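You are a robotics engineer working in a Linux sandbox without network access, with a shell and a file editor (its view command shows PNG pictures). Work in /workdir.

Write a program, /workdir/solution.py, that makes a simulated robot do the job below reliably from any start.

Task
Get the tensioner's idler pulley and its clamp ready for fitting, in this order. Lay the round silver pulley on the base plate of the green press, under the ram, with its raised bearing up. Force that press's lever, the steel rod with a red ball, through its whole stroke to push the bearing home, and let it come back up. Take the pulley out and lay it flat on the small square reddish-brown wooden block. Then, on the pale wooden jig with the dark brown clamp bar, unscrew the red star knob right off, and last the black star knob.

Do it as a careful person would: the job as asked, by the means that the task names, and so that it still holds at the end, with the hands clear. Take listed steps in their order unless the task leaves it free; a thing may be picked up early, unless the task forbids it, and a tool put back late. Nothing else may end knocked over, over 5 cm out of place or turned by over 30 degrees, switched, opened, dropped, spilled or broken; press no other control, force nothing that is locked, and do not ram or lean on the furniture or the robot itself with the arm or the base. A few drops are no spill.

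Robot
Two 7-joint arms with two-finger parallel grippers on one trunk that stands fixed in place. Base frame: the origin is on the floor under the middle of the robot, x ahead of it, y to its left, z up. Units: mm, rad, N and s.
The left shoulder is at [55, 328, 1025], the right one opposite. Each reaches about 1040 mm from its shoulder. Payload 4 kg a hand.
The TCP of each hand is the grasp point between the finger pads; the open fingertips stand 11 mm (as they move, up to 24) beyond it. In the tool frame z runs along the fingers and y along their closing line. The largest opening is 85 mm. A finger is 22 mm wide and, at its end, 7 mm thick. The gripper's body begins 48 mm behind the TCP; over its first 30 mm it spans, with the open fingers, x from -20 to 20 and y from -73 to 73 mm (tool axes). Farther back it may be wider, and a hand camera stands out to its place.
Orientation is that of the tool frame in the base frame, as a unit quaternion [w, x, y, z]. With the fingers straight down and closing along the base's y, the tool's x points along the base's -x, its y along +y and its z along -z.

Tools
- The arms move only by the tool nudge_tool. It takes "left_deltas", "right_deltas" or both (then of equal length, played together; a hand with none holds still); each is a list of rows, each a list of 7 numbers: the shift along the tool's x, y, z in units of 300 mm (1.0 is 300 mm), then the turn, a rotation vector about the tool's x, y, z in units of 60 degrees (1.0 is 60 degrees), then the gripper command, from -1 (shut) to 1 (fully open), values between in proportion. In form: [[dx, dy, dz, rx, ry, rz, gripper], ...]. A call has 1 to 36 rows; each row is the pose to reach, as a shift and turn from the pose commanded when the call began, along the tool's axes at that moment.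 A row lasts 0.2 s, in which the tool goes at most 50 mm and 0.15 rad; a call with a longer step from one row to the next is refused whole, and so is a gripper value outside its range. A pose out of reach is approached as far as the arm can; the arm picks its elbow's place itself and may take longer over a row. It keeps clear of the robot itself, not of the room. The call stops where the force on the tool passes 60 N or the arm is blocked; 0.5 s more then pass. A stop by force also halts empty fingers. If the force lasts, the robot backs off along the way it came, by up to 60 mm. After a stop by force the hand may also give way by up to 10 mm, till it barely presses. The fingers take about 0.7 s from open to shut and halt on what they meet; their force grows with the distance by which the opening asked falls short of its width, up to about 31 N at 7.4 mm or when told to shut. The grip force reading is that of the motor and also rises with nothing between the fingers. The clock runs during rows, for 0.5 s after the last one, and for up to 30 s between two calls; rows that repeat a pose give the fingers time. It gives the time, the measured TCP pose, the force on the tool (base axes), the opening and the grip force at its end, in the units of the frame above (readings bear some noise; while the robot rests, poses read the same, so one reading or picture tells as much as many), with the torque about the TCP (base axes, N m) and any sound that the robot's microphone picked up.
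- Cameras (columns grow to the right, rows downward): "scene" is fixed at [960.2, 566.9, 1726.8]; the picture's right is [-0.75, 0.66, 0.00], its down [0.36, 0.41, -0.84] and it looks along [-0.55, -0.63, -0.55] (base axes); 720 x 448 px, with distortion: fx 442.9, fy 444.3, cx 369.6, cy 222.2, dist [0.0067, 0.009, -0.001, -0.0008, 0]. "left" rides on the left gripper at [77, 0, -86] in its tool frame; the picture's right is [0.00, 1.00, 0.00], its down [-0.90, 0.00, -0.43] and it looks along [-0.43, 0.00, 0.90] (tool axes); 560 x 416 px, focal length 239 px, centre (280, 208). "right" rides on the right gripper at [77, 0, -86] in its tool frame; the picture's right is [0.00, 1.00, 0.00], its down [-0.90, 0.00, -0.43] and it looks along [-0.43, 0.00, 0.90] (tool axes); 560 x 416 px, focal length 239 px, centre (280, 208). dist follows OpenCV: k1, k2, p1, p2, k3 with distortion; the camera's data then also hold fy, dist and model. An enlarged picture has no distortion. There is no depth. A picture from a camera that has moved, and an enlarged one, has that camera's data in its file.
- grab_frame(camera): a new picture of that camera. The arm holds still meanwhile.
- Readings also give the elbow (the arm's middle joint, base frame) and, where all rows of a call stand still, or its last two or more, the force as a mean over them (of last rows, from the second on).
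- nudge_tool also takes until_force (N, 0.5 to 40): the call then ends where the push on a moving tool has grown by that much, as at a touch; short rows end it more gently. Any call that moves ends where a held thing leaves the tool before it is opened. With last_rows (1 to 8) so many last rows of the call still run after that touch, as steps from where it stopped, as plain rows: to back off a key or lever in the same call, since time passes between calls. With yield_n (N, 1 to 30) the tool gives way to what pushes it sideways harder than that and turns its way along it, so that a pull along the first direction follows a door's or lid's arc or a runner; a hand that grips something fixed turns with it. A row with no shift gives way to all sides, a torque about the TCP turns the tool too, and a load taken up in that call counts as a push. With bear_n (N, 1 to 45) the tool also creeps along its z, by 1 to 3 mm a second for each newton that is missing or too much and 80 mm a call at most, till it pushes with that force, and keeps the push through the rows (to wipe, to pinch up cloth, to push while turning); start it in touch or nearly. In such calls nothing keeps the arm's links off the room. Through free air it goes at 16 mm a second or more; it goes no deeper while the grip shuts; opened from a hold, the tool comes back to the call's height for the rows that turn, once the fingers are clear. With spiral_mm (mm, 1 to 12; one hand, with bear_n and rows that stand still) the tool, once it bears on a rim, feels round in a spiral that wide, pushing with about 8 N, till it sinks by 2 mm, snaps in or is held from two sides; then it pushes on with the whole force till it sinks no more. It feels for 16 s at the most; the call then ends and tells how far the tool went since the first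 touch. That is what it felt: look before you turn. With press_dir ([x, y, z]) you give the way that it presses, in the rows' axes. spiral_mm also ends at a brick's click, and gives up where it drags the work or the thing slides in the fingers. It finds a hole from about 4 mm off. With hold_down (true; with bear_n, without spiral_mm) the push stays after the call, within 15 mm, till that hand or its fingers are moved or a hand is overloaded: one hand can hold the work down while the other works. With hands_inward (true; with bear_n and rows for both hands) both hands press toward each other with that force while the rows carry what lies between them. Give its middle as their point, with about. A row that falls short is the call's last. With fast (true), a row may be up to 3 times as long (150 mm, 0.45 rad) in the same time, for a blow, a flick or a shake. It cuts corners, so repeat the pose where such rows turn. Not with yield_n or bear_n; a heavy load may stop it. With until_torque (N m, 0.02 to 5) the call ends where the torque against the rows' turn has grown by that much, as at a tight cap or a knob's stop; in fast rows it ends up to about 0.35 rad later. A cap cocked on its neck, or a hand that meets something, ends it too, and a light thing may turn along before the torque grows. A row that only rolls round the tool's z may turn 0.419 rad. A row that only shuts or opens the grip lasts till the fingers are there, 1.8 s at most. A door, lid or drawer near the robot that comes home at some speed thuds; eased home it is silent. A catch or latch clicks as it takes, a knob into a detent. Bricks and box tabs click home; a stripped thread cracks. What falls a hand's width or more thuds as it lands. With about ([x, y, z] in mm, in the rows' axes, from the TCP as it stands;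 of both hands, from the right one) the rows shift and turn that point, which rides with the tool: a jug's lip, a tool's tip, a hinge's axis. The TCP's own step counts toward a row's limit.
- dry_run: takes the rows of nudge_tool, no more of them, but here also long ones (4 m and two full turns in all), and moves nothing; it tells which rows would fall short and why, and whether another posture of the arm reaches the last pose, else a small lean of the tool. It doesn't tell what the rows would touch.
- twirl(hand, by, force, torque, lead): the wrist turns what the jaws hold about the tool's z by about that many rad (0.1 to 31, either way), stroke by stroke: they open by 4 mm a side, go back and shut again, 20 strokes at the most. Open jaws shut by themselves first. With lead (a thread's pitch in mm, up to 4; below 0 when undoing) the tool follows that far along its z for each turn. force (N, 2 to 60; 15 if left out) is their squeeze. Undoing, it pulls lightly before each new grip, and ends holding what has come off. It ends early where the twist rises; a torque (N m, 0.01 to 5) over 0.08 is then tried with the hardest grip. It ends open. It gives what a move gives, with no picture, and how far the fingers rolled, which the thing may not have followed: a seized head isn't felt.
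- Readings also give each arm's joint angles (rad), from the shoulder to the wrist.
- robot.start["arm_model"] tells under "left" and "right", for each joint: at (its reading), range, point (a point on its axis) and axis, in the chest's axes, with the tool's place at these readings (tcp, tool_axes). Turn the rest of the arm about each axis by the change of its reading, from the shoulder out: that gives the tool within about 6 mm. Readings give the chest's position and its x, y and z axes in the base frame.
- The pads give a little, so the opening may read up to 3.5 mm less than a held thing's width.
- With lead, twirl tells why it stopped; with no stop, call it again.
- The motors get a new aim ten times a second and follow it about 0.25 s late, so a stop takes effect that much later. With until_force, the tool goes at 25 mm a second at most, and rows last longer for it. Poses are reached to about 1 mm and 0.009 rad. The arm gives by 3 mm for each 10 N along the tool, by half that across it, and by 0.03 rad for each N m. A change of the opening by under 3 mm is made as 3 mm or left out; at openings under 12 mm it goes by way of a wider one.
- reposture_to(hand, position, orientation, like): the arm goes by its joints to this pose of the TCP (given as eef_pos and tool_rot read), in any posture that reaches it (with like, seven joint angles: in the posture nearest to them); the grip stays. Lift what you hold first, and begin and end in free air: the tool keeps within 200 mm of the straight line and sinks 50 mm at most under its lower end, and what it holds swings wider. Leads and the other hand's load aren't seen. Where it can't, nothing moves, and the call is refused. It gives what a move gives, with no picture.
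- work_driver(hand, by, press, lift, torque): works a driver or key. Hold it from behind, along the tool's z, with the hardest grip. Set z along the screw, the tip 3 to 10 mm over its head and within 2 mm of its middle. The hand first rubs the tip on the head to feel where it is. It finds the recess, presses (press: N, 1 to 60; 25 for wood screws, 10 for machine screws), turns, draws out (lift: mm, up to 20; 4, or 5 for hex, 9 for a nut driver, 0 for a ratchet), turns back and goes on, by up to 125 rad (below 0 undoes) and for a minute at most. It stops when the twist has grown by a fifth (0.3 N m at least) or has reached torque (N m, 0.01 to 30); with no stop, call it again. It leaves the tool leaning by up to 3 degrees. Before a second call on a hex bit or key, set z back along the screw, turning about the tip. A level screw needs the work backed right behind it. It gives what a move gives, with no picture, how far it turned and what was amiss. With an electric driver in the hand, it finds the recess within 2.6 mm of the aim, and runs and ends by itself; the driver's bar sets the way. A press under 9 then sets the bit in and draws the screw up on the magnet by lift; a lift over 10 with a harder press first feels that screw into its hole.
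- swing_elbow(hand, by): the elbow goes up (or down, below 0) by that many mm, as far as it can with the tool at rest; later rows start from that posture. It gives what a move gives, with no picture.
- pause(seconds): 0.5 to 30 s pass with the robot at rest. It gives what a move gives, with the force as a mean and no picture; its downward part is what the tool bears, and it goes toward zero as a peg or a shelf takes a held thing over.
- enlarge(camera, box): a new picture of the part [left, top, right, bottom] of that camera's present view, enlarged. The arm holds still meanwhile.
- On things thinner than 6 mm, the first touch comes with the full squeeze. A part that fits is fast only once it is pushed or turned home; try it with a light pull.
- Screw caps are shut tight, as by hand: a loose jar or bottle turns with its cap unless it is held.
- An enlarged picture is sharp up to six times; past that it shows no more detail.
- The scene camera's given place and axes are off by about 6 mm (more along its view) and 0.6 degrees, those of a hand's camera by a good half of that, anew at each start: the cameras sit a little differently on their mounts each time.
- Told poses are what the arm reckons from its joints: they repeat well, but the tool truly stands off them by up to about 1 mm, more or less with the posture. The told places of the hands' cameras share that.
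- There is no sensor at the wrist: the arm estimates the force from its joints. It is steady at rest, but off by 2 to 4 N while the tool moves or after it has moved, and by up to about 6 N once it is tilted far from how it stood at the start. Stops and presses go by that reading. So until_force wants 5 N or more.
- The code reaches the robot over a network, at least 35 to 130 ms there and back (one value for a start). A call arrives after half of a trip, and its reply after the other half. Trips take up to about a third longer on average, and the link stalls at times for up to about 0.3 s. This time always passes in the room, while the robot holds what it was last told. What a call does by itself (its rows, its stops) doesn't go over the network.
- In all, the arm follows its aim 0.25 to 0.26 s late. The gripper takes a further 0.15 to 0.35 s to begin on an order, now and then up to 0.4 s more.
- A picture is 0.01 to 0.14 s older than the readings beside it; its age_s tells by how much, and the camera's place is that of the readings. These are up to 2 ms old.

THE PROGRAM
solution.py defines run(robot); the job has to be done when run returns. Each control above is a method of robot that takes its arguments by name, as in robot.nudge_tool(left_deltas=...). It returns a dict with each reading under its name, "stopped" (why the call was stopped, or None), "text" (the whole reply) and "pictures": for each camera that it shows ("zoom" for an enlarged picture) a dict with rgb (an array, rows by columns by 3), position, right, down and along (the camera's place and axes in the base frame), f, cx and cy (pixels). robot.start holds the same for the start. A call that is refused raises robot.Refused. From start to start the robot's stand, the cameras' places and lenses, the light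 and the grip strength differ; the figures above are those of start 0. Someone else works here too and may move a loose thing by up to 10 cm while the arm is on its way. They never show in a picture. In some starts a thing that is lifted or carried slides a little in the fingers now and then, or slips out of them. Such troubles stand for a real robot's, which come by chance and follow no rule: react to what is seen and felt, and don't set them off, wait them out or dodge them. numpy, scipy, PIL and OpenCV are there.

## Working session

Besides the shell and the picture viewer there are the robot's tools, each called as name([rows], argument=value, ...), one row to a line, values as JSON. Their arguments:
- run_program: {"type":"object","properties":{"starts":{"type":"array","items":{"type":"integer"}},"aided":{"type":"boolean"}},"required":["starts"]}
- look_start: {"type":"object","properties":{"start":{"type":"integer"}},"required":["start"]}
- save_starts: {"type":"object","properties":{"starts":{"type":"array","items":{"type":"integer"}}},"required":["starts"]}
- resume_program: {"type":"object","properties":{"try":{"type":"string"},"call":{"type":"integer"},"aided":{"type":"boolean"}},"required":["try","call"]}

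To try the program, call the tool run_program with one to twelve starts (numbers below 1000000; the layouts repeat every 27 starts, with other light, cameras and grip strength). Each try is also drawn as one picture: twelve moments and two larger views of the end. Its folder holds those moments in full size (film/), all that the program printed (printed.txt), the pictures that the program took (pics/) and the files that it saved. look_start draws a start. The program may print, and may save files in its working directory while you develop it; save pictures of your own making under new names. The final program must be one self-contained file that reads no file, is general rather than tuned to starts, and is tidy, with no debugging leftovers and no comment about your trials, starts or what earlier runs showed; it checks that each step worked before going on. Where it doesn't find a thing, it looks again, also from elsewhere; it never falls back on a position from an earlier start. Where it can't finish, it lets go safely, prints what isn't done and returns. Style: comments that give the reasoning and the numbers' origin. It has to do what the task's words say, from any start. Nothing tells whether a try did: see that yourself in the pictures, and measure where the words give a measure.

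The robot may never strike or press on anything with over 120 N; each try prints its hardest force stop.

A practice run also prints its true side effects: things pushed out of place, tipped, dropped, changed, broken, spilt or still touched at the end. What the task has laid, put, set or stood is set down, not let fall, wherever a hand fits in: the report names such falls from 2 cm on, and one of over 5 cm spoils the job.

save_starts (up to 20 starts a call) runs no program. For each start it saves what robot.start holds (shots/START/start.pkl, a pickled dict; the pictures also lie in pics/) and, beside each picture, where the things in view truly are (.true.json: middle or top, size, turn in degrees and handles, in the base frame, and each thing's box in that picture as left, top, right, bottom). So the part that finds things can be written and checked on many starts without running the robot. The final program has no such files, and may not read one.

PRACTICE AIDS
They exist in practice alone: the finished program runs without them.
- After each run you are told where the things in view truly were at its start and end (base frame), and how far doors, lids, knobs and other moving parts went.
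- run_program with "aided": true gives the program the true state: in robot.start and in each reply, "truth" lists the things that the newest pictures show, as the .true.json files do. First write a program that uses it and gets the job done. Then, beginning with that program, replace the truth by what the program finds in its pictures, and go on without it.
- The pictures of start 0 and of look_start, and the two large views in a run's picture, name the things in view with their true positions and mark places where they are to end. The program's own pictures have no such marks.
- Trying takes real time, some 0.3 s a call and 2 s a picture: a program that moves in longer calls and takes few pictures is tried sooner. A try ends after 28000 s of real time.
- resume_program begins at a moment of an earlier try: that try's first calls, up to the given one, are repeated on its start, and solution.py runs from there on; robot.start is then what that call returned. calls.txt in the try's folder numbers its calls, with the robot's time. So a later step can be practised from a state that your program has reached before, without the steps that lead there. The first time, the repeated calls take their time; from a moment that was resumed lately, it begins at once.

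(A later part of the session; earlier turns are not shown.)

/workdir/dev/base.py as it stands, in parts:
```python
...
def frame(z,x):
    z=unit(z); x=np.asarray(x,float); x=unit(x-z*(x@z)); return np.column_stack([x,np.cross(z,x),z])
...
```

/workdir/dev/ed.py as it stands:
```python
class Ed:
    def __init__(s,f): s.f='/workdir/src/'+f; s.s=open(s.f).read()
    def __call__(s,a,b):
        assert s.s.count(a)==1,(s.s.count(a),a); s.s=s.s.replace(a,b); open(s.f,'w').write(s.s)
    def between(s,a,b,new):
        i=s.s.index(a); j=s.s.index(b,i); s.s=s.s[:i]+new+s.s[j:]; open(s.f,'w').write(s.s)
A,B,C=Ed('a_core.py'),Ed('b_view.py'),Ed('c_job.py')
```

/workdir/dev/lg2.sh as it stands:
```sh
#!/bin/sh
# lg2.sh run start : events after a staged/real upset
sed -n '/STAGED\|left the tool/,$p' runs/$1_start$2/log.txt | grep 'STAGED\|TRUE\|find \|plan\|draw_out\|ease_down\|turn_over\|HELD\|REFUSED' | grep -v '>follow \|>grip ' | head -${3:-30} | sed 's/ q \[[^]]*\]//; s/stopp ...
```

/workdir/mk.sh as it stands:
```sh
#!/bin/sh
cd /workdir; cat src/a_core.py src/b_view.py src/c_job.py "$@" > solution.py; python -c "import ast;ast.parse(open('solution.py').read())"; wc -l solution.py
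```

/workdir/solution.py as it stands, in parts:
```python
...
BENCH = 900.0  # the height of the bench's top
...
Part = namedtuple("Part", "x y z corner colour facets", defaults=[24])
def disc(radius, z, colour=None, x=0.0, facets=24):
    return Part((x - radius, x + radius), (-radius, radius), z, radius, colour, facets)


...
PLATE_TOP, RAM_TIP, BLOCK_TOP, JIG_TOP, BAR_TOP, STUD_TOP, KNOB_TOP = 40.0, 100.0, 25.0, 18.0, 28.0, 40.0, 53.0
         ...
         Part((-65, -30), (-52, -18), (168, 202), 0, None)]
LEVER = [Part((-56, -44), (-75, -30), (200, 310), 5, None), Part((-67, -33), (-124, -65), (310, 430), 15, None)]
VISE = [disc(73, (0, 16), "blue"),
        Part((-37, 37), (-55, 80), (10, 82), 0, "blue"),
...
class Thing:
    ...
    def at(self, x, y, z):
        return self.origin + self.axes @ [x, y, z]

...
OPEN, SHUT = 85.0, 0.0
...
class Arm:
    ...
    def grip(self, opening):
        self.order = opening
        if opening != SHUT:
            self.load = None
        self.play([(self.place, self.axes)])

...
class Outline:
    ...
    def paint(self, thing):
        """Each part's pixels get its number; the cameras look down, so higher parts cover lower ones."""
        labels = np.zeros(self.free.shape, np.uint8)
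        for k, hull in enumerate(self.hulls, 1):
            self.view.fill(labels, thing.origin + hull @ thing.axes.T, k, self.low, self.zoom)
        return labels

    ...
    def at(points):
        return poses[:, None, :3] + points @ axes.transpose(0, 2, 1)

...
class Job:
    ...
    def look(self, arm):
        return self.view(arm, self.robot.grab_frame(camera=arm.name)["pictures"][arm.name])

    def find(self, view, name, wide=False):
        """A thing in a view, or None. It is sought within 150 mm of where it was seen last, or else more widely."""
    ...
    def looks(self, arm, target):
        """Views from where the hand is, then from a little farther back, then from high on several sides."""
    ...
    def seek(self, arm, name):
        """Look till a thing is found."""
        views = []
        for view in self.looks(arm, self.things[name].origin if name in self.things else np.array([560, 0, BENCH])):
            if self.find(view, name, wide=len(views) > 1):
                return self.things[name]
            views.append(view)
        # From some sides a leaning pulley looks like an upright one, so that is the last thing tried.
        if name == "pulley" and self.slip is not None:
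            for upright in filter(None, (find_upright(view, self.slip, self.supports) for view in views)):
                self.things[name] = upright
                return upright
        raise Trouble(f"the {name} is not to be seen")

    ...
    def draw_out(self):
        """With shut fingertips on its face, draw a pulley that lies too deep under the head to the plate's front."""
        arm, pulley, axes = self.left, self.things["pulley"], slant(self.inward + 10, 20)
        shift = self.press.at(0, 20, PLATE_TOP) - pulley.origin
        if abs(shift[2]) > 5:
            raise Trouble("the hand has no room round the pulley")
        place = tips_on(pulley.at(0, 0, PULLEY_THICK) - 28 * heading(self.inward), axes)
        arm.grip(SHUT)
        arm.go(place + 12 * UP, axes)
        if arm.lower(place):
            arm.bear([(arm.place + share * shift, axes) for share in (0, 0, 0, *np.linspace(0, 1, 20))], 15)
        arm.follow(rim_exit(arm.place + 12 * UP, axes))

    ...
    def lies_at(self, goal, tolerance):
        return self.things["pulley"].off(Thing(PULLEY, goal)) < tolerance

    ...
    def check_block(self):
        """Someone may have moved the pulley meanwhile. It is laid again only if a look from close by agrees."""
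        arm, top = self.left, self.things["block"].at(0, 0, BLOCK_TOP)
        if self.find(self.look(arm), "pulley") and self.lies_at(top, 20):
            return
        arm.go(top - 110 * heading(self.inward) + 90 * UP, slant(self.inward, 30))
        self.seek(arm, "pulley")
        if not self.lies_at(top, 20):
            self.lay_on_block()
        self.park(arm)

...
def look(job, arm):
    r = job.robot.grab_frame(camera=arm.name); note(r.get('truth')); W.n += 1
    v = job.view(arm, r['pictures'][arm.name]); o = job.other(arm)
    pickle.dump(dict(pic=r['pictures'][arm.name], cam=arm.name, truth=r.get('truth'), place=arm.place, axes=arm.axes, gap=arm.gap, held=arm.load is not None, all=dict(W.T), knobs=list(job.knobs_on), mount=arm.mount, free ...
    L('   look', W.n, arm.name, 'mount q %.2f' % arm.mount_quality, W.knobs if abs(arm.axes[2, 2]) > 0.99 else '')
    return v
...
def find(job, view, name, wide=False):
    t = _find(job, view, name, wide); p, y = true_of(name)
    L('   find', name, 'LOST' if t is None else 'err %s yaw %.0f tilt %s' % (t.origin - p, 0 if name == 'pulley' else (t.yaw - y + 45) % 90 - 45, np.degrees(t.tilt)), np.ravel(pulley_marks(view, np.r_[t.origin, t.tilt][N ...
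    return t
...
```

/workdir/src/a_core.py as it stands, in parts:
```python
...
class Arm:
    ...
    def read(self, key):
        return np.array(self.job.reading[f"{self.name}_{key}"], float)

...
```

run_program(starts=[44,45,46,47,48,49,50,51,52,53], aided=true)

```text
start 44: the program ran to its end; ended at 797 s after 216 calls; force stops 0; side effects: none; picture: runs/033_start44/film.png
truly, at the start (base frame, mm): idler pulley middle [570.0, -25.0, 911.0], turned 0.0 degrees; arbor press anvil top [730.0, -10.0, 940.0], turned 180.0 degrees; arbor press lever middle [680.0, -79.0, 1191.0], turned to -0.0 degrees (shut 0.0, open 115.0); cherry foot block middle [590.0, 110.0, 912.0], turned 0.0 degrees; clamping jig middle [420.0, 210.0, 920.0], turned 90.0 degrees; vise handle middle [390.0, -256.0, 950.0], turned to 0.0 degrees (shut 0.0, open 4080.0); star knob middle [420.0, 256.0, 941.0], turned 90.0 degrees; steel flat bar middle [350.0, 410.0, 904.0], turned 0.0 degrees; vise jaw middle [390.0, -161.0, 963.0], slid to 0.0 (shut 0.0, open 68.0); jig clamp bar middle [420.0, 210.0, 923.0], turned 90.0 degrees; star knob middle [420.0, 166.0, 941.0], turned 90.0 degrees; mill file middle [450.0, 490.0, 911.0], turned 0.0 degrees; pulley bearing middle [570.0, -25.0, 926.0], slid to 0.0 (shut 0.0, open 10.0)
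truly, at the end (base frame, mm): idler pulley middle [591.0, 109.0, 936.0], turned -18.0 degrees; arbor press anvil top [730.0, -10.0, 940.0], turned 180.0 degrees; arbor press lever middle [680.0, -79.0, 1191.0], turned to -0.0 degrees (shut 0.0, open 115.0); cherry foot block middle [590.0, 110.0, 912.0], turned 0.0 degrees; clamping jig middle [422.0, 210.0, 920.0], turned 91.0 degrees; mill file middle [450.0, 490.0, 911.0], turned 0.0 degrees; vise handle middle [390.0, -256.0, 950.0], turned to 0.0 degrees (shut 0.0, open 4080.0); steel flat bar middle [350.0, 410.0, 904.0], turned 0.0 degrees; star knob middle [508.0, 259.0, 913.0], turned 8.0 degrees; jig clamp bar middle [422.0, 210.0, 923.0], turned 91.0 degrees; vise jaw middle [390.0, -161.0, 963.0], slid to 0.0 (shut 0.0, open 68.0); star knob middle [516.0, 162.0, 913.0], turned -45.0 degrees; pulley bearing middle [591.0, 109.0, 941.0], slid to 10.0 (shut 0.0, open 10.0)
truly, parts that move: arbor press lever turns from 0 (shut) to 115 (open) degrees: -0 at the start, -0 to 109.2 on the way, -0 at the end; vise handle turns from 0 (shut) to 4080 (open) degrees: 0 at the start, 0 to 0 on the way, 0 at the end; vise jaw slides from 0 (shut) to 68 (open) mm: 0 at the start, 0 to 0 on the way, 0 at the end; pulley bearing slides from 0 (shut) to 10 (open) mm: 0 at the start, 0 to 10 on the way, 10 at the end; arbor press ram slides from 0 (shut) to 40 (open) mm: -0 at the start, -0 to 38.1 on the way, 0 at the end; island bench top left drawer slides from 0 (shut) to 370 (open) mm: 0 at the start, 0 to 0 on the way, 0 at the end; copper rivet slides from 0 (shut) to 5 (open) mm: 0 at the start, 0 to 0 on the way, 0 at the end; rivet press ram slides from 0 (shut) to 32 (open) mm: -0 at the start, -0 to -0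 on the way, -0 at the end
Done.

start 45: the program ran to its end; ended at 822 s after 233 calls; force stops 0; side effects: none; picture: runs/033_start45/film.png
truly, at the start (base frame, mm): idler pulley middle [570.0, -25.0, 911.0], turned 0.0 degrees; arbor press anvil top [730.0, -10.0, 940.0], turned 180.0 degrees; arbor press lever middle [680.0, -79.0, 1191.0], turned to -0.0 degrees (shut 0.0, open 115.0); cherry foot block middle [590.0, 110.0, 912.0], turned 0.0 degrees; clamping jig middle [420.0, 210.0, 920.0], turned 90.0 degrees; vise handle middle [390.0, -256.0, 950.0], turned to 0.0 degrees (shut 0.0, open 4080.0); star knob middle [420.0, 256.0, 941.0], turned 90.0 degrees; steel flat bar middle [350.0, 410.0, 904.0], turned 0.0 degrees; vise jaw middle [390.0, -161.0, 963.0], slid to 0.0 (shut 0.0, open 68.0); jig clamp bar middle [420.0, 210.0, 923.0], turned 90.0 degrees; star knob middle [420.0, 166.0, 941.0], turned 90.0 degrees; mill file middle [450.0, 490.0, 911.0], turned 0.0 degrees; pulley bearing middle [570.0, -25.0, 926.0], slid to 0.0 (shut 0.0, open 10.0)
truly, at the end (base frame, mm): idler pulley middle [590.0, 109.0, 936.0], turned -13.0 degrees; arbor press anvil top [730.0, -10.0, 940.0], turned 180.0 degrees; arbor press lever middle [680.0, -79.0, 1191.0], turned to -0.0 degrees (shut 0.0, open 115.0); cherry foot block middle [590.0, 110.0, 912.0], turned 0.0 degrees; clamping jig middle [422.0, 209.0, 920.0], turned 89.0 degrees; mill file middle [450.0, 490.0, 911.0], turned 0.0 degrees; steel flat bar middle [350.0, 410.0, 904.0], turned 0.0 degrees; vise handle middle [390.0, -256.0, 950.0], turned to 0.0 degrees (shut 0.0, open 4080.0); star knob middle [513.0, 254.0, 913.0], turned -5.0 degrees; jig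 clamp bar middle [422.0, 209.0, 923.0], turned 89.0 degrees; vise jaw middle [390.0, -161.0, 963.0], slid to 0.0 (shut 0.0, open 68.0); star knob middle [512.0, 166.0, 913.0], turned -2.0 degrees; pulley bearing middle [590.0, 109.0, 941.0], slid to 10.0 (shut 0.0, open 10.0)
truly, parts that move: arbor press lever turns from 0 (shut) to 115 (open) degrees: -0 at the start, -0 to 109.2 on the way, -0 at the end; vise handle turns from 0 (shut) to 4080 (open) degrees: 0 at the start, 0 to 0 on the way, 0 at the end; vise jaw slides from 0 (shut) to 68 (open) mm: 0 at the start, 0 to 0 on the way, 0 at the end; pulley bearing slides from 0 (shut) to 10 (open) mm: 0 at the start, 0 to 10 on the way, 10 at the end; arbor press ram slides from 0 (shut) to 40 (open) mm: -0 at the start, -0 to 38.1 on the way, 0 at the end; island bench top left drawer slides from 0 (shut) to 370 (open) mm: 0 at the start, 0 to 0 on the way, 0 at the end; copper rivet slides from 0 (shut) to 5 (open) mm: 0 at the start, 0 to 0 on the way, 0 at the end; rivet press ram slides from 0 (shut) to 32 (open) mm: -0 at the start, -0 to -0 on the way, -0 at the end
Done.

start 46: the program ran to its end; ended at 776 s after 205 calls; force stops 0; side effects: none; picture: runs/033_start46/film.png
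truly, at the start (base frame, mm): idler pulley middle [570.0, -25.0, 911.0], turned 0.0 degrees; arbor press anvil top [730.0, -10.0, 940.0], turned 180.0 degrees; arbor press lever middle [680.0, -79.0, 1191.0], turned to -0.0 degrees (shut 0.0, open 115.0); cherry foot block middle [590.0, 110.0, 912.0], turned 0.0 degrees; clamping jig middle [420.0, 210.0, 920.0], turned 90.0 degrees; vise handle middle [390.0, -256.0, 950.0], turned to 0.0 degrees (shut 0.0, open 4080.0); star knob middle [420.0, 256.0, 941.0], turned 90.0 degrees; steel flat bar middle [350.0, 410.0, 904.0], turned 0.0 degrees; vise jaw middle [390.0, -161.0, 963.0], slid to 0.0 (shut 0.0, open 68.0); jig clamp bar middle [420.0, 210.0, 923.0], turned 90.0 degrees; star knob middle [420.0, 166.0, 941.0], turned 90.0 degrees; mill file middle [450.0, 490.0, 911.0], turned 0.0 degrees; pulley bearing middle [570.0, -25.0, 926.0], slid to 0.0 (shut 0.0, open 10.0)
truly, at the end (base frame, mm): idler pulley middle [590.0, 109.0, 936.0], turned -14.0 degrees; arbor press anvil top [730.0, -10.0, 940.0], turned 180.0 degrees; arbor press lever middle [680.0, -79.0, 1191.0], turned to -0.0 degrees (shut 0.0, open 115.0); cherry foot block middle [590.0, 110.0, 912.0], turned 0.0 degrees; clamping jig middle [421.0, 210.0, 920.0], turned 91.0 degrees; mill file middle [450.0, 490.0, 911.0], turned 0.0 degrees; vise handle middle [390.0, -256.0, 950.0], turned to 0.0 degrees (shut 0.0, open 4080.0); steel flat bar middle [350.0, 410.0, 904.0], turned 0.0 degrees; star knob middle [511.0, 257.0, 913.0], turned -31.0 degrees; jig clamp bar middle [421.0, 210.0, 923.0], turned 91.0 degrees; vise jaw middle [390.0, -161.0, 963.0], slid to 0.0 (shut 0.0, open 68.0); star knob middle [514.0, 162.0, 913.0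], turned -35.0 degrees; pulley bearing middle [590.0, 109.0, 941.0], slid to 10.0 (shut 0.0, open 10.0)
truly, parts that move: arbor press lever turns from 0 (shut) to 115 (open) degrees: -0 at the start, -0 to 109.1 on the way, -0 at the end; vise handle turns from 0 (shut) to 4080 (open) degrees: 0 at the start, 0 to 0 on the way, 0 at the end; vise jaw slides from 0 (shut) to 68 (open) mm: 0 at the start, 0 to 0 on the way, 0 at the end; pulley bearing slides from 0 (shut) to 10 (open) mm: 0 at the start, 0 to 10 on the way, 10 at the end; arbor press ram slides from 0 (shut) to 40 (open) mm: -0 at the start, -0 to 38.1 on the way, 0 at the end; island bench top left drawer slides from 0 (shut) to 370 (open) mm: 0 at the start, 0 to 0 on the way, 0 at the end; rivet press ram slides from 0 (shut) to 32 (open) mm: -0 at the start, -0 to -0 on the way, -0 at the end; rivet press lever turns from 0 (shut) to 92 (open) degrees: -0 at the start, -0 to -0 on the way, -0 at the end
Done.

start 47: the program ran to its end; ended at 771 s after 206 calls; force stops 0; side effects: none; picture: runs/033_start47/film.png
truly, at the start (base frame, mm): idler pulley middle [570.0, -25.0, 911.0], turned 0.0 degrees; arbor press anvil top [730.0, -10.0, 940.0], turned 180.0 degrees; arbor press lever middle [680.0, -79.0, 1191.0], turned to -0.0 degrees (shut 0.0, open 115.0); cherry foot block middle [590.0, 110.0, 912.0], turned 0.0 degrees; clamping jig middle [420.0, 210.0, 920.0], turned 90.0 degrees; vise handle middle [390.0, -256.0, 950.0], turned to 0.0 degrees (shut 0.0, open 4080.0); star knob middle [420.0, 256.0, 941.0], turned 90.0 degrees; steel flat bar middle [350.0, 410.0, 904.0], turned 0.0 degrees; vise jaw middle [390.0, -161.0, 963.0], slid to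 0.0 (shut 0.0, open 68.0); jig clamp bar middle [420.0, 210.0, 923.0], turned 90.0 degrees; star knob middle [420.0, 166.0, 941.0], turned 90.0 degrees; mill file middle [450.0, 490.0, 911.0], turned 0.0 degrees; pulley bearing middle [570.0, -25.0, 926.0], slid to 0.0 (shut 0.0, open 10.0)
truly, at the end (base frame, mm): idler pulley middle [589.0, 109.0, 936.0], turned -16.0 degrees; arbor press anvil top [730.0, -10.0, 940.0], turned 180.0 degrees; arbor press lever middle [680.0, -79.0, 1191.0], turned to -0.0 degrees (shut 0.0, open 115.0); cherry foot block middle [590.0, 110.0, 912.0], turned 0.0 degrees; clamping jig middle [422.0, 210.0, 920.0], turned 91.0 degrees; mill file middle [450.0, 490.0, 911.0], turned 0.0 degrees; vise handle middle [390.0, -256.0, 950.0], turned to 0.0 degrees (shut 0.0, open 4080.0); steel flat bar middle [350.0, 410.0, 904.0], turned 0.0 degrees; star knob middle [510.0, 256.0, 913.0], turned -46.0 degrees; jig clamp bar middle [422.0, 210.0, 923.0], turned 91.0 degrees; vise jaw middle [390.0, -161.0, 963.0], slid to 0.0 (shut 0.0, open 68.0); star knob middle [514.0, 164.0, 913.0], turned -41.0 degrees; pulley bearing middle [589.0, 109.0, 941.0], slid to 10.0 (shut 0.0, open 10.0)
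truly, parts that move: arbor press lever turns from 0 (shut) to 115 (open) degrees: -0 at the start, -0 to 109.1 on the way, -0 at the end; vise handle turns from 0 (shut) to 4080 (open) degrees: 0 at the start, 0 to 0 on the way, 0 at the end; vise jaw slides from 0 (shut) to 68 (open) mm: 0 at the start, 0 to 0 on the way, 0 at the end; pulley bearing slides from 0 (shut) to 10 (open) mm: 0 at the start, 0 to 10 on the way, 10 at the end; arbor press ram slides from 0 (shut) to 40 (open) mm: -0 at the start, -0 to 38.1 on the way, 0 at the end; island bench top left drawer slides from 0 (shut) to 370 (open) mm: 0 at the start, 0 to 0 on the way, 0 at the end; rivet press ram slides from 0 (shut) to 32 (open) mm: -0 at the start, -0 to -0 on the way, -0 at the end; rivet press lever turns from 0 (shut) to 92 (open) degrees: -0 at the start, -0 to -0 on the way, -0 at the end
Done.

start 48: the program ran to its end; ended at 812 s after 223 calls; force stops 0; side effects: none; picture: runs/033_start48/film.png
truly, at the start (base frame, mm): idler pulley middle [570.0, -25.0, 911.0], turned 0.0 degrees; arbor press anvil top [730.0, -10.0, 940.0], turned 180.0 degrees; arbor press lever middle [680.0, -79.0, 1191.0], turned to -0.0 degrees (shut 0.0, open 115.0); cherry foot block middle [590.0, 110.0, 912.0], turned 0.0 degrees; clamping jig middle [420.0, 210.0, 920.0], turned 90.0 degrees; vise handle middle [390.0, -256.0, 950.0], turned to 0.0 degrees (shut 0.0, open 4080.0); star knob middle [420.0, 256.0, 941.0], turned 90.0 degrees; steel flat bar middle [350.0, 410.0, 904.0], turned 0.0 degrees; vise jaw middle [390.0, -161.0, 963.0], slid to 0.0 (shut 0.0, open 68.0); jig clamp bar middle [420.0, 210.0, 923.0], turned 90.0 degrees; star knob middle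 [420.0, 166.0, 941.0], turned 90.0 degrees; mill file middle [450.0, 490.0, 911.0], turned 0.0 degrees; pulley bearing middle [570.0, -25.0, 926.0], slid to 0.0 (shut 0.0, open 10.0)
truly, at the end (base frame, mm): idler pulley middle [589.0, 110.0, 936.0], turned -12.0 degrees; arbor press anvil top [730.0, -10.0, 940.0], turned 180.0 degrees; arbor press lever middle [680.0, -79.0, 1191.0], turned to -0.0 degrees (shut 0.0, open 115.0); cherry foot block middle [590.0, 110.0, 912.0], turned 0.0 degrees; clamping jig middle [422.0, 210.0, 920.0], turned 91.0 degrees; mill file middle [450.0, 490.0, 911.0], turned 0.0 degrees; vise handle middle [390.0, -256.0, 950.0], turned to 0.0 degrees (shut 0.0, open 4080.0); steel flat bar middle [350.0, 410.0, 904.0], turned 0.0 degrees; star knob middle [512.0, 256.0, 913.0], turned -11.0 degrees; jig clamp bar middle [422.0, 210.0, 923.0], turned 91.0 degrees; vise jaw middle [390.0, -161.0, 963.0], slid to 0.0 (shut 0.0, open 68.0); star knob middle [512.0, 165.0, 913.0], turned -19.0 degrees; pulley bearing middle [589.0, 110.0, 941.0], slid to 10.0 (shut 0.0, open 10.0)
truly, parts that move: arbor press lever turns from 0 (shut) to 115 (open) degrees: -0 at the start, -0 to 109.2 on the way, -0 at the end; vise handle turns from 0 (shut) to 4080 (open) degrees: 0 at the start, 0 to 0 on the way, 0 at the end; vise jaw slides from 0 (shut) to 68 (open) mm: 0 at the start, 0 to 0 on the way, 0 at the end; pulley bearing slides from 0 (shut) to 10 (open) mm: 0 at the start, 0 to 10 on the way, 10 at the end; arbor press ram slides from 0 (shut) to 40 (open) mm: -0 at the start, -0 to 38.1 on the way, 0 at the end; island bench top left drawer slides from 0 (shut) to 370 (open) mm: 0 at the start, 0 to 0 on the way, 0 at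 the end; copper rivet slides from 0 (shut) to 5 (open) mm: 0 at the start, 0 to 0 on the way, 0 at the end; rivet press ram slides from 0 (shut) to 32 (open) mm: -0 at the start, -0 to -0 on the way, -0 at the end
Done.

start 49: the program ran to its end; ended at 810 s after 208 calls; force stops 0; side effects: none; picture: runs/033_start49/film.png
truly, at the start (base frame, mm): idler pulley middle [570.0, -25.0, 911.0], turned 0.0 degrees; arbor press lever middle [680.0, -79.0, 1191.0], turned to -0.0 degrees (shut 0.0, open 115.0); cherry foot block middle [590.0, 110.0, 912.0], turned 0.0 degrees; clamping jig middle [420.0, 210.0, 920.0], turned 90.0 degrees; vise handle middle [390.0, -256.0, 950.0], turned to 0.0 degrees (shut 0.0, open 4080.0); star knob middle [420.0, 256.0, 941.0], turned 90.0 degrees; steel flat bar middle [350.0, 410.0, 904.0], turned 0.0 degrees; vise jaw middle [390.0, -161.0, 963.0], slid to 0.0 (shut 0.0, open 68.0); jig clamp bar middle [420.0, 210.0, 923.0], turned 90.0 degrees; star knob middle [420.0, 166.0, 941.0], turned 90.0 degrees; mill file middle [450.0, 490.0, 911.0], turned 0.0 degrees; pulley bearing middle [570.0, -25.0, 926.0], slid to 0.0 (shut 0.0, open 10.0)
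truly, at the end (base frame, mm): idler pulley middle [589.0, 111.0, 936.0], turned -56.0 degrees; arbor press anvil top [730.0, -10.0, 940.0], turned 180.0 degrees; arbor press lever middle [680.0, -79.0, 1191.0], turned to -0.0 degrees (shut 0.0, open 115.0); cherry foot block middle [590.0, 110.0, 912.0], turned 0.0 degrees; clamping jig middle [423.0, 209.0, 920.0], turned 92.0 degrees; mill file middle [450.0, 490.0, 911.0], turned 0.0 degrees; vise handle middle [390.0, -256.0, 950.0], turned to 0.0 degrees (shut 0.0, open 4080.0); steel flat bar middle [350.0, 410.0, 904.0], turned 0.0 degrees; star knob middle [510.0, 256.0, 913.0], turned -36.0 degrees; jig clamp bar middle [423.0, 209.0, 923.0], turned 92.0 degrees; vise jaw middle [390.0, -161.0, 963.0], slid to 0.0 (shut 0.0, open 68.0); star knob middle [517.0, 163.0, 913.0], turned -20.0 degrees; pulley bearing middle [589.0, 111.0, 941.0], slid to 10.0 (shut 0.0, open 10.0)
truly, parts that move: arbor press lever turns from 0 (shut) to 115 (open) degrees: -0 at the start, -0 to 109.1 on the way, -0 at the end; vise handle turns from 0 (shut) to 4080 (open) degrees: 0 at the start, 0 to 0 on the way, 0 at the end; vise jaw slides from 0 (shut) to 68 (open) mm: 0 at the start, 0 to 0 on the way, 0 at the end; pulley bearing slides from 0 (shut) to 10 (open) mm: 0 at the start, 0 to 10 on the way, 10 at the end; arbor press ram slides from 0 (shut) to 40 (open) mm: -0 at the start, -0 to 38.1 on the way, 0 at the end; island bench top left drawer slides from 0 (shut) to 370 (open) mm: 0 at the start, 0 to 0 on the way, 0 at the end; copper rivet slides from 0 (shut) to 5 (open) mm: 0 at the start, 0 to 0 on the way, 0 at the end; rivet press ram slides from 0 (shut) to 32 (open) mm: -0 at the start, -0 to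 -0 on the way, -0 at the end
Done.

start 50: the program ran to its end; ended at 814 s after 229 calls; force stops 0; side effects: none; picture: runs/033_start50/film.png
truly, at the start (base frame, mm): idler pulley middle [570.0, -25.0, 911.0], turned 0.0 degrees; arbor press anvil top [730.0, -10.0, 940.0], turned 180.0 degrees; arbor press lever middle [680.0, -79.0, 1191.0], turned to -0.0 degrees (shut 0.0, open 115.0); cherry foot block middle [590.0, 110.0, 912.0], turned 0.0 degrees; clamping jig middle [420.0, 210.0, 920.0], turned 90.0 degrees; vise handle middle [390.0, -256.0, 950.0], turned to 0.0 degrees (shut 0.0, open 4080.0); star knob middle [420.0, 256.0, 941.0], turned 90.0 degrees; steel flat bar middle [350.0, 410.0, 904.0], turned 0.0 degrees; vise jaw middle [390.0, -161.0, 963.0], slid to 0.0 (shut 0.0, open 68.0); jig clamp bar middle [420.0, 210.0, 923.0], turned 90.0 degrees; star knob middle [420.0, 166.0, 941.0], turned 90.0 degrees; mill file middle [450.0, 490.0, 911.0], turned 0.0 degrees; pulley bearing middle [570.0, -25.0, 926.0], slid to 0.0 (shut 0.0, open 10.0)
truly, at the end (base frame, mm): idler pulley middle [590.0, 107.0, 936.0], turned -13.0 degrees; arbor press anvil top [730.0, -10.0, 940.0], turned 180.0 degrees; arbor press lever middle [680.0, -79.0, 1191.0], turned to -0.0 degrees (shut 0.0, open 115.0); cherry foot block middle [590.0, 110.0, 912.0], turned 0.0 degrees; clamping jig middle [422.0, 210.0, 920.0], turned 91.0 degrees; mill file middle [450.0, 490.0, 911.0], turned 0.0 degrees; vise handle middle [390.0, -256.0, 950.0], turned to 0.0 degrees (shut 0.0, open 4080.0); steel flat bar middle [350.0, 410.0, 904.0], turned 0.0 degrees; star knob middle [513.0, 258.0, 913.0], turned -24.0 degrees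; jig clamp bar middle [422.0, 210.0, 923.0], turned 91.0 degrees; vise jaw middle [390.0, -161.0, 963.0], slid to 0.0 (shut 0.0, open 68.0); star knob middle [513.0, 163.0, 913.0], turned -19.0 degrees; pulley bearing middle [590.0, 107.0, 941.0], slid to 10.0 (shut 0.0, open 10.0)
truly, parts that move: arbor press lever turns from 0 (shut) to 115 (open) degrees: -0 at the start, -0 to 109.2 on the way, -0 at the end; vise handle turns from 0 (shut) to 4080 (open) degrees: 0 at the start, 0 to 0 on the way, 0 at the end; vise jaw slides from 0 (shut) to 68 (open) mm: 0 at the start, 0 to 0 on the way, 0 at the end; pulley bearing slides from 0 (shut) to 10 (open) mm: 0 at the start, 0 to 10 on the way, 10 at the end; arbor press ram slides from 0 (shut) to 40 (open) mm: -0 at the start, -0 to 38.1 on the way, 0 at the end; island bench top left drawer slides from 0 (shut) to 370 (open) mm: 0 at the start, 0 to 0 on the way, 0 at the end; rivet press ram slides from 0 (shut) to 32 (open) mm: -0 at the start, -0 to -0 on the way, -0 at the end; rivet press lever turns from 0 (shut) to 92 (open) degrees: -0 at the start, -0 to -0 on the way, -0 at the end
Done.

start 51: the program ran to its end; ended at 821 s after 235 calls; force stops 0; side effects: none; picture: runs/033_start51/film.png
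truly, at the start (base frame, mm): idler pulley middle [620.0, -75.0, 911.0], turned 0.0 degrees; arbor press anvil top [780.0, -60.0, 940.0], turned 180.0 degrees; arbor press lever middle [730.0, -129.0, 1191.0], turned to -0.0 degrees (shut 0.0, open 115.0); cherry foot block middle [640.0, 60.0, 912.0], turned 0.0 degrees; clamping jig middle [470.0, 160.0, 920.0], turned 90.0 degrees; vise handle middle [440.0, -306.0, 950.0], turned to 0.0 degrees (shut 0.0, open 4080.0); vise jaw middle [440.0, -211.0, 963.0], slid to 0.0 (shut 0.0, open 68.0); steel flat bar middle [400.0, 360.0, 904.0], turned 0.0 degrees; star knob middle [470.0, 206.0, 941.0], turned 90.0 degrees; mill file middle [500.0, 440.0, 911.0], turned 0.0 degrees; jig clamp bar middle [470.0, 160.0, 923.0], turned 90.0 degrees; star knob middle [470.0, 116.0, 941.0], turned 90.0 degrees; pulley bearing middle [620.0, -75.0, 926.0], slid to 0.0 (shut 0.0, open 10.0)
truly, at the end (base frame, mm): idler pulley middle [641.0, 60.0, 936.0], turned -12.0 degrees; arbor press anvil top [780.0, -60.0, 940.0], turned 180.0 degrees; arbor press lever middle [730.0, -129.0, 1191.0], turned to -0.0 degrees (shut 0.0, open 115.0); cherry foot block middle [640.0, 60.0, 912.0], turned 0.0 degrees; clamping jig middle [474.0, 161.0, 920.0], turned 88.0 degrees; vise handle middle [440.0, -306.0, 950.0], turned to 0.0 degrees (shut 0.0, open 4080.0); mill file middle [500.0, 440.0, 911.0], turned 0.0 degrees; steel flat bar middle [400.0, 360.0, 904.0], turned 0.0 degrees; vise jaw middle [440.0, -211.0, 963.0], slid to 0.0 (shut 0.0, open 68.0); star knob middle [568.0, 202.0, 913.0], turned 25.0 degrees; jig clamp bar middle [474.0, 161.0, 923.0], turned 88.0 degrees; star knob middle [560.0, 114.0, 913.0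], turned 0.0 degrees
truly, parts that move: arbor press lever turns from 0 (shut) to 115 (open) degrees: -0 at the start, -0 to 109.1 on the way, -0 at the end; vise handle turns from 0 (shut) to 4080 (open) degrees: 0 at the start, 0 to 0 on the way, 0 at the end; vise jaw slides from 0 (shut) to 68 (open) mm: 0 at the start, 0 to 0 on the way, 0 at the end; pulley bearing slides from 0 (shut) to 10 (open) mm: 0 at the start, 0 to 10 on the way, 10 at the end; arbor press ram slides from 0 (shut) to 40 (open) mm: -0 at the start, -0 to 38.1 on the way, 0 at the end; island bench top left drawer slides from 0 (shut) to 370 (open) mm: 0 at the start, 0 to 0 on the way, 0 at the end; rivet press ram slides from 0 (shut) to 32 (open) mm: -0 at the start, -0 to -0 on the way, -0 at the end; rivet press lever turns from 0 (shut) to 92 (open) degrees: -0 at the start, -0 to -0 on the way, -0 at the end
Done.

start 52: the program ran to its end; ended at 821 s after 234 calls; force stops 0; side effects: none; picture: runs/033_start52/film.png
truly, at the start (base frame, mm): idler pulley middle [570.0, -25.0, 911.0], turned 0.0 degrees; arbor press anvil top [730.0, -10.0, 940.0], turned 180.0 degrees; arbor press lever middle [680.0, -79.0, 1191.0], turned to -0.0 degrees (shut 0.0, open 115.0); cherry foot block middle [590.0, 110.0, 912.0], turned 0.0 degrees; clamping jig middle [420.0, 210.0, 920.0], turned 90.0 degrees; vise handle middle [390.0, -256.0, 950.0], turned to 0.0 degrees (shut 0.0, open 4080.0); star knob middle [420.0, 256.0, 941.0], turned 90.0 degrees; steel flat bar middle [350.0, 410.0, 904.0], turned 0.0 degrees; vise jaw middle [390.0, -161.0, 963.0], slid to 0.0 (shut 0.0, open 68.0); jig clamp bar middle [420.0, 210.0, 923.0], turned 90.0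 degrees; star knob middle [420.0, 166.0, 941.0], turned 90.0 degrees; mill file middle [450.0, 490.0, 911.0], turned 0.0 degrees; pulley bearing middle [570.0, -25.0, 926.0], slid to 0.0 (shut 0.0, open 10.0)
truly, at the end (base frame, mm): idler pulley middle [591.0, 109.0, 936.0], turned -18.0 degrees; arbor press anvil top [730.0, -10.0, 940.0], turned 180.0 degrees; arbor press lever middle [680.0, -79.0, 1191.0], turned to -0.0 degrees (shut 0.0, open 115.0); cherry foot block middle [590.0, 110.0, 912.0], turned 0.0 degrees; clamping jig middle [422.0, 211.0, 920.0], turned 89.0 degrees; mill file middle [450.0, 490.0, 911.0], turned 0.0 degrees; vise handle middle [390.0, -256.0, 950.0], turned to 0.0 degrees (shut 0.0, open 4080.0); steel flat bar middle [350.0, 410.0, 904.0], turned 0.0 degrees; star knob middle [515.0, 251.0, 913.0], turned -6.0 degrees; jig clamp bar middle [422.0, 211.0, 923.0], turned 89.0 degrees; vise jaw middle [390.0, -161.0, 963.0], slid to 0.0 (shut 0.0, open 68.0); star knob middle [511.0, 168.0, 913.0], turned -22.0 degrees; pulley bearing middle [591.0, 109.0, 941.0], slid to 10.0 (shut 0.0, open 10.0)
truly, parts that move: arbor press lever turns from 0 (shut) to 115 (open) degrees: -0 at the start, -0 to 109.2 on the way, -0 at the end; vise handle turns from 0 (shut) to 4080 (open) degrees: 0 at the start, 0 to 0 on the way, 0 at the end; vise jaw slides from 0 (shut) to 68 (open) mm: 0 at the start, 0 to 0 on the way, 0 at the end; pulley bearing slides from 0 (shut) to 10 (open) mm: 0 at the start, 0 to 10 on the way, 10 at the end; arbor press ram slides from 0 (shut) to 40 (open) mm: -0 at the start, -0 to 38.1 on the way, 0 at the end; island bench top left drawer slides from 0 (shut) to 370 (open) mm: 0 at the start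, 0 to 0 on the way, 0 at the end; rivet press ram slides from 0 (shut) to 32 (open) mm: -0 at the start, -0 to -0 on the way, -0 at the end; island bench middle left drawer slides from 0 (shut) to 370 (open) mm: 0 at the start, 0 to 0 on the way, 0 at the end
Done.

start 53: the program ran to its end; ended at 802 s after 218 calls; force stops 0; side effects: none; picture: runs/033_start53/film.png
truly, at the start (base frame, mm): idler pulley middle [570.0, -25.0, 911.0], turned 0.0 degrees; arbor press anvil top [730.0, -10.0, 940.0], turned 180.0 degrees; arbor press lever middle [680.0, -79.0, 1191.0], turned to -0.0 degrees (shut 0.0, open 115.0); cherry foot block middle [590.0, 110.0, 912.0], turned 0.0 degrees; clamping jig middle [420.0, 210.0, 920.0], turned 90.0 degrees; vise handle middle [390.0, -256.0, 950.0], turned to 0.0 degrees (shut 0.0, open 4080.0); star knob middle [420.0, 256.0, 941.0], turned 90.0 degrees; steel flat bar middle [350.0, 410.0, 904.0], turned 0.0 degrees; vise jaw middle [390.0, -161.0, 963.0], slid to 0.0 (shut 0.0, open 68.0); jig clamp bar middle [420.0, 210.0, 923.0], turned 90.0 degrees; star knob middle [420.0, 166.0, 941.0], turned 90.0 degrees; mill file middle [450.0, 490.0, 911.0], turned 0.0 degrees; pulley bearing middle [570.0, -25.0, 926.0], slid to 0.0 (shut 0.0, open 10.0)
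truly, at the end (base frame, mm): idler pulley middle [591.0, 108.0, 936.0], turned -2.0 degrees; arbor press anvil top [730.0, -10.0, 940.0], turned 180.0 degrees; arbor press lever middle [680.0, -79.0, 1191.0], turned to -0.0 degrees (shut 0.0, open 115.0); cherry foot block middle [590.0, 110.0, 912.0], turned 0.0 degrees; clamping jig middle [422.0, 211.0, 920.0], turned 90.0 degrees; mill file middle [450.0, 490.0, 911.0], turned 0.0 degrees; vise handle middle [390.0, -256.0, 950.0], turned to 0.0 degrees (shut 0.0, open 4080.0); steel flat bar middle [350.0, 410.0, 904.0], turned 0.0 degrees; star knob middle [513.0, 254.0, 913.0], turned -15.0 degrees; jig clamp bar middle [422.0, 211.0, 923.0], turned 90.0 degrees; vise jaw middle [390.0, -161.0, 963.0], slid to 0.0 (shut 0.0, open 68.0); star knob middle [513.0, 165.0, 913.0], turned -24.0 degrees; pulley bearing middle [591.0, 108.0, 941.0], slid to 10.0 (shut 0.0, open 10.0)
truly, parts that move: arbor press lever turns from 0 (shut) to 115 (open) degrees: -0 at the start, -0 to 109.2 on the way, -0 at the end; vise handle turns from 0 (shut) to 4080 (open) degrees: 0 at the start, 0 to 0 on the way, 0 at the end; vise jaw slides from 0 (shut) to 68 (open) mm: 0 at the start, 0 to 0 on the way, 0 at the end; pulley bearing slides from 0 (shut) to 10 (open) mm: 0 at the start, 0 to 10 on the way, 10 at the end; arbor press ram slides from 0 (shut) to 40 (open) mm: -0 at the start, -0 to 38.1 on the way, 0 at the end; island bench top left drawer slides from 0 (shut) to 370 (open) mm: 0 at the start, 0 to 0 on the way, 0 at the end; rivet press ram slides from 0 (shut) to 32 (open) mm: -0 at the start, -0 to -0 on the way, -0 at the end; rivet press lever turns from 0 (shut) to 92 (open) degrees: -0 at the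 start, -0 to -0 on the way, -0 at the end
Done.
```

```bash
cd /workdir && python - <<'EOF'
import re,glob,numpy as np
for d in sorted(glob.glob('runs/033_start*')):
    L=open(d+'/log.txt').read().split('\n')
    lost=[l.split()[1] for l in L if 'LOST' in l]
    slips=sum('left the tool' in l for l in L); ref=sum('REFUSED' in l for l in L)
    plans=sum(' plan ' in l for l in L); wr=sum('wrench>play' in l or 'loosen>wrench ' in l for l in L)
    F=[np.linalg.norm([float(x) for x in m.group(1).split()]) for l in L for m in [re.search(r' F \[([^\]]*)\]',l)] if m]
    q=[float(l.split()[-1]) for l in L if 'outline q' in l]
    fit=[l.split()[-1] for l in L if l.startswith('   fit')]
    mq=sorted({(l.split()[2],l.split()[5]) for l in L if l.startswith('   look')})
    pe=[np.abs([float(x) for x in m.group(1).split()]).max() for l in L for m in [re.search(r'find pulley err \[([^\]]*)\]',l)] if m]
    moved=[re.search(r'\[(.*?)\]',l).group(1) for l in L[:24] if 'TRUE idler' in l][:1]
    print(d[9:],'lost',lost,'slips',slips,'ref',ref,'plans',plans,'wr',wr,'Fmax %.0f'%max(F),'minq %.2f'%min(q),fit,'perr %.1f'%max(pe),mq,moved)
EOF
```

```text
start44 lost [] slips 0 ref 0 plans 3 wr 3 Fmax 42 minq 0.74 ['0.90'] perr 3.2 [('left', '0.92'), ('right', '0.68')] []
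start45 lost [] slips 0 ref 0 plans 3 wr 5 Fmax 42 minq 0.76 ['0.86'] perr 2.8 [('left', '0.96'), ('right', '0.73')] []
start46 lost [] slips 0 ref 0 plans 3 wr 2 Fmax 42 minq 0.78 ['0.91'] perr 2.7 [('left', '0.96'), ('right', '0.81')] []
start47 lost [] slips 0 ref 0 plans 3 wr 2 Fmax 41 minq 0.74 ['0.91'] perr 5.8 [('left', '0.92'), ('right', '0.79')] []
start48 lost [] slips 0 ref 0 plans 3 wr 4 Fmax 43 minq 0.74 ['0.83'] perr 3.0 [('left', '0.95'), ('right', '0.74')] []
start49 lost [] slips 0 ref 0 plans 3 wr 2 Fmax 43 minq 0.68 ['0.89'] perr 3.2 [('left', '0.95'), ('right', '0.82')] []
start50 lost [] slips 1 ref 0 plans 4 wr 3 Fmax 43 minq 0.73 ['0.88'] perr 3.8 [('left', '0.95'), ('right', '0.83')] []
start51 lost [] slips 0 ref 0 plans 3 wr 5 Fmax 41 minq 0.73 ['0.89'] perr 3.0 [('left', '0.94'), ('right', '0.86')] []
start52 lost [] slips 0 ref 0 plans 3 wr 5 Fmax 41 minq 0.75 ['0.92'] perr 5.5 [('left', '0.98'), ('right', '0.69')] []
start53 lost [] slips 0 ref 0 plans 3 wr 3 Fmax 41 minq 0.76 ['0.92'] perr 4.2 [('left', '0.98'), ('right', '0.70')] []
```

View /workdir/runs/033_start49/film.png

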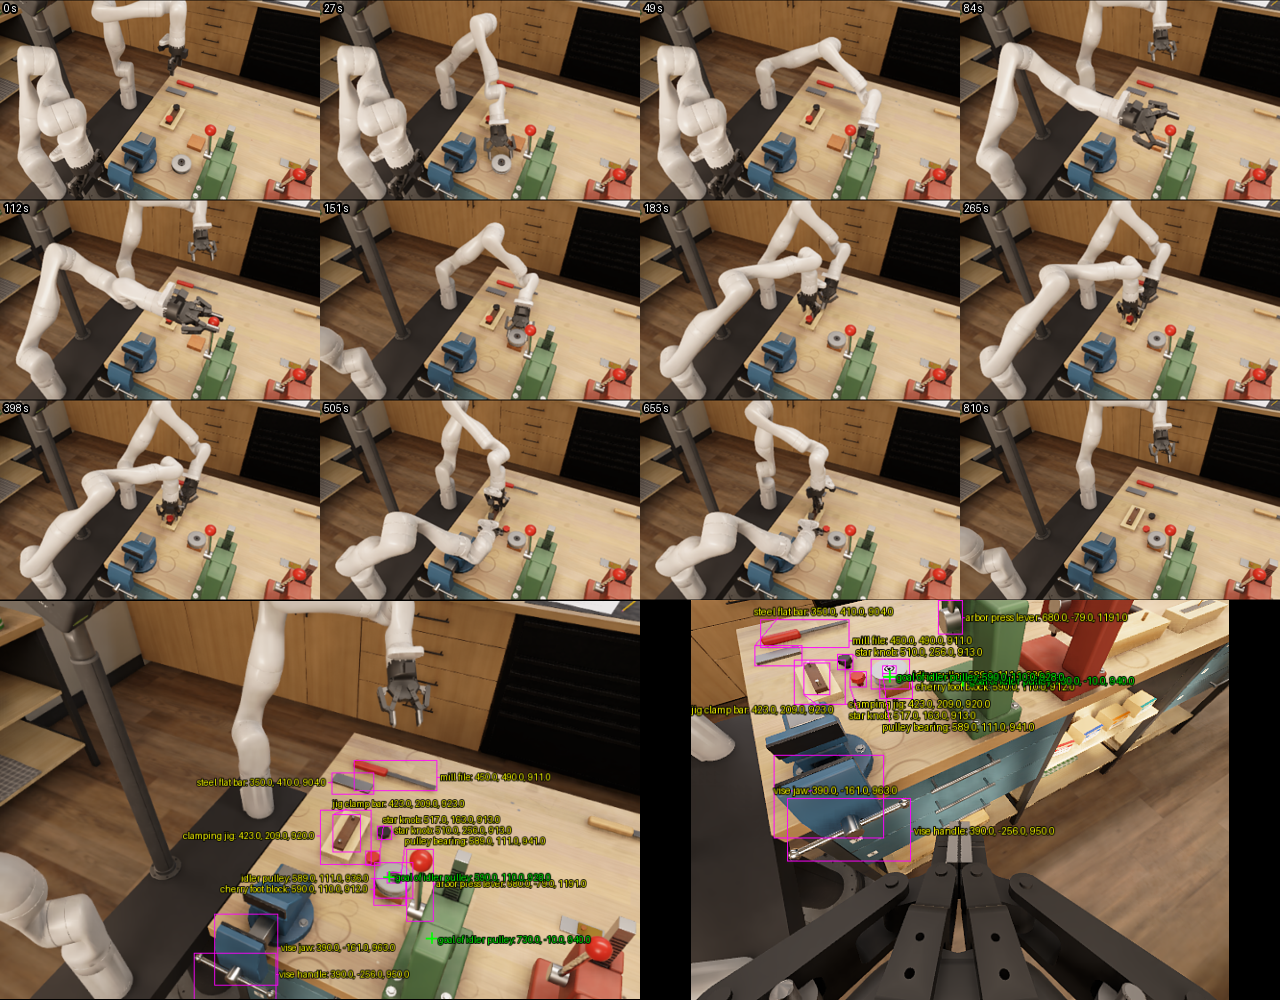

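```bash
cd /workdir && grep -n -B4 -A3 'left the tool' runs/033_start50/log.txt | sed 's/ q \[[^]]*\]//' | cut -c1-170; dev/lg2.sh 033 50 14; echo; grep -h 'HELD' runs/033_start*/log.txt | awk '{print $NF}' | sort -n | uniq -c | paste -sd' '; grep -c . runs/033_start49/log.txt; grep 'TRUE idler\| plan ' runs/033_start49/log.txt | head -5 | cut -c1-90
```

```text
23-26 l hop>take_pulley>follow 6 [556  -3 924] F [ 2 -1  1] g85 
24-28 l hop>take_pulley>feel 7 [569 -25 918] F [-1  0  2] g85 
25-30 l hop>take_pulley>grip 1 [569 -25 918] F [-1  1  3] g77 
26-31 l press_bearing>hop>follow 3 [569 -26 936] F [-1  0 -2] g77 
27:33 l hop>go>follow 13 [605 -12 976] F [ 0 -1  1] g0 ['stopped in row 5 (left hand): the held thing left the tool; the commanded pose is now the measured one']
28-35 l press_bearing>hop>grip 1 [605 -12 976] F [ 0 -1  2] g85 
29-36 l press_bearing>hop>feel 3 [605 -12 985] F [1 1 0] g85 
30-38 l press_bearing>hop>follow 5 [ 575   52 1026] F [ 0 -2  1] g85 
 find pulley err [-0.8 0.1 0. ] tilt [0. 0.] | plan az -60 dip 30 -> [ 0.1 44. 40. ] az -80| find pulley err [-1.3 0.1 0. ] tilt [0. 0.] | TRUE [730, 33, 968.0] -18.0 0| HELD [ 0.6 -1.4 -7.5] 0| TRUE [729, 35, 951.0] -15.0 0| find pulley err [-0.4 -0.6 0. ] tilt [0. 0.] | plan az -80 dip 20 -> [ 0. 0. 40.] az -80| find pulley err [-0.6 -0.1 0. ] tilt [0. 0.] | TRUE [730, -10, 969.0] -14.0 0| HELD [ 0.4 -1. -5.6] 0| TRUE [731, -11, 951.0] -14.0 0| find pulley err [-1.1 -0.1 0. ] tilt [0. 0.] | find pulley err [-1.6 0.4 0. ] tilt [0. 0.] 

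     27 0       2 1       1 4
262
   plan az -60 dip 30 -> [-0.4 44.  40. ] az -80
   TRUE idler pulley [729.0, 34.0, 969.0] -17.0 0
   TRUE idler pulley [729.0, 34.0, 951.0] -17.0 0
   plan az -80 dip 20 -> [ 0.  0. 40.] az -80
   TRUE idler pulley [729.0, -8.0, 968.0] -11.0 0
```

```bash
cd /workdir && ./mk.sh && python -m pyflakes solution.py 2>&1 | head; awk 'length>120{print FILENAME": "FNR}' solution.py; python - <<'EOF'
import ast,re
s=open('/workdir/solution.py').read(); t=ast.parse(s)
names=set()
for n in ast.walk(t):
    if isinstance(n,(ast.FunctionDef,ast.ClassDef)): names.add(n.name)
for n in t.body:
    if isinstance(n,ast.Assign):
        for x in ast.walk(n.targets[0]):
            if isinstance(x,ast.Name): names.add(x.id)
print([n for n in names if len(re.findall(r'\b'+n+r'\b',s))<2])
for f in ast.walk(t):
    if isinstance(f,ast.FunctionDef):
        st={x.id for x in ast.walk(f) if isinstance(x,ast.Name) and isinstance(x.ctx,ast.Store)}|{a.arg for a in f.args.args}
        ld={x.id for x in ast.walk(f) if isinstance(x,ast.Name) and isinstance(x.ctx,ast.Load)}
        if st-ld-{'_'}: print(f.name,st-ld-{'_'})
EOF
grep -n -i 'start\|trial\|run ' solution.py | grep '#\|"""' | cut -c1-150
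```

```text
1480 solution.py
python3.13: No module named pyflakes
[]
park {'self'}
straddle {'self'}
twirl_off {'self'}
205:    """One arm's kinematics, from the model that the robot gives at its start."""
582:# background on their right. They run round a pad's tip and along the palm's ridge.
```

```bash
cd /workdir && python - <<'EOF'
exec(open('/workdir/dev/ed.py').read())
C('''        arm, top = self.left, self.things["block"].at(0, 0, BLOCK_TOP)
        if self.find(self.look(arm), "pulley") and self.lies_at(top, 20):''','''        arm, top = self.left, self.things["block"].at(0, 0, BLOCK_TOP)
        arm.grip(OPEN)
        if self.find(self.look(arm), "pulley") and self.lies_at(top, 20):''')
C('''        """Look till a thing is found."""
        views = []
        for view in self.looks(arm, self.things[name].origin if name in self.things else np.array([560, 0, BENCH])):''','''        """Look till a thing is found: toward where it was seen last, or else toward the middle of the arms' reach."""
        views = []
        for view in self.looks(arm, self.things[name].origin if name in self.things else np.array([560, 0, BENCH])):''')
A('''LEVER = [Part(''','''# The resting lever's rod and ball, in the press's frame.
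LEVER = [Part(''')
A('''VISE = [disc(''','''# The vise is only kept clear of: foot, body, both jaws and the handle.
VISE = [disc(''')
C('''        """With shut fingertips on its face, draw a pulley that lies too deep under the head to the plate's front."""''','''        """With shut fingertips on its face, draw a pulley that lies too deep under the head to the plate's front.

        The tips rest 28 mm out, between bearing and rim; under 15 N their rubber holds better than the plate's paint.
        """''')
EOF
./mk.sh && awk 'length>120{print FILENAME": "FNR}' solution.py; grep -n 'open(\|pickle\|truth\|import ' solution.py; grep -n 'print(' solution.py; md5sum solution.py; cp solution.py solution_v1.py; tail -25 solution.py
```

```text
1486 solution.py
7:from collections import namedtuple
8:from contextlib import suppress
9:from itertools import product
11:import cv2
12:import numpy as np
13:from scipy.spatial.transform import Rotation
1481:                print(f"{name}: {trouble}")
1484:            print("Not done:", ", ".join(name for name, _ in steps[k:]))
1486:    print("Done.")
7498dcdd058d4836489bc16bb131905c  solution.py
        if quality > 0.4:
            self.things[colour] = seen
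        self.park(turner)


def run(robot):
    job = Job(robot)
    steps = [("finding the things", job.survey),
             ("pressing the bearing home", job.press_bearing),
             ("laying the pulley on the block", job.lay_on_block),
             ("unscrewing the red knob", lambda: job.unscrew("red")),
             ("unscrewing the black knob", lambda: job.unscrew("black")),
             ("seeing that the pulley is still on the block", job.check_block)]
    for k, (name, step) in enumerate(steps):
        for _ in range(3):
            try:
                step()
                break
            except (Trouble, robot.Refused) as trouble:
                print(f"{name}: {trouble}")
                job.let_go()
        else:
            print("Not done:", ", ".join(name for name, _ in steps[k:]))
            return
    print("Done.")
```

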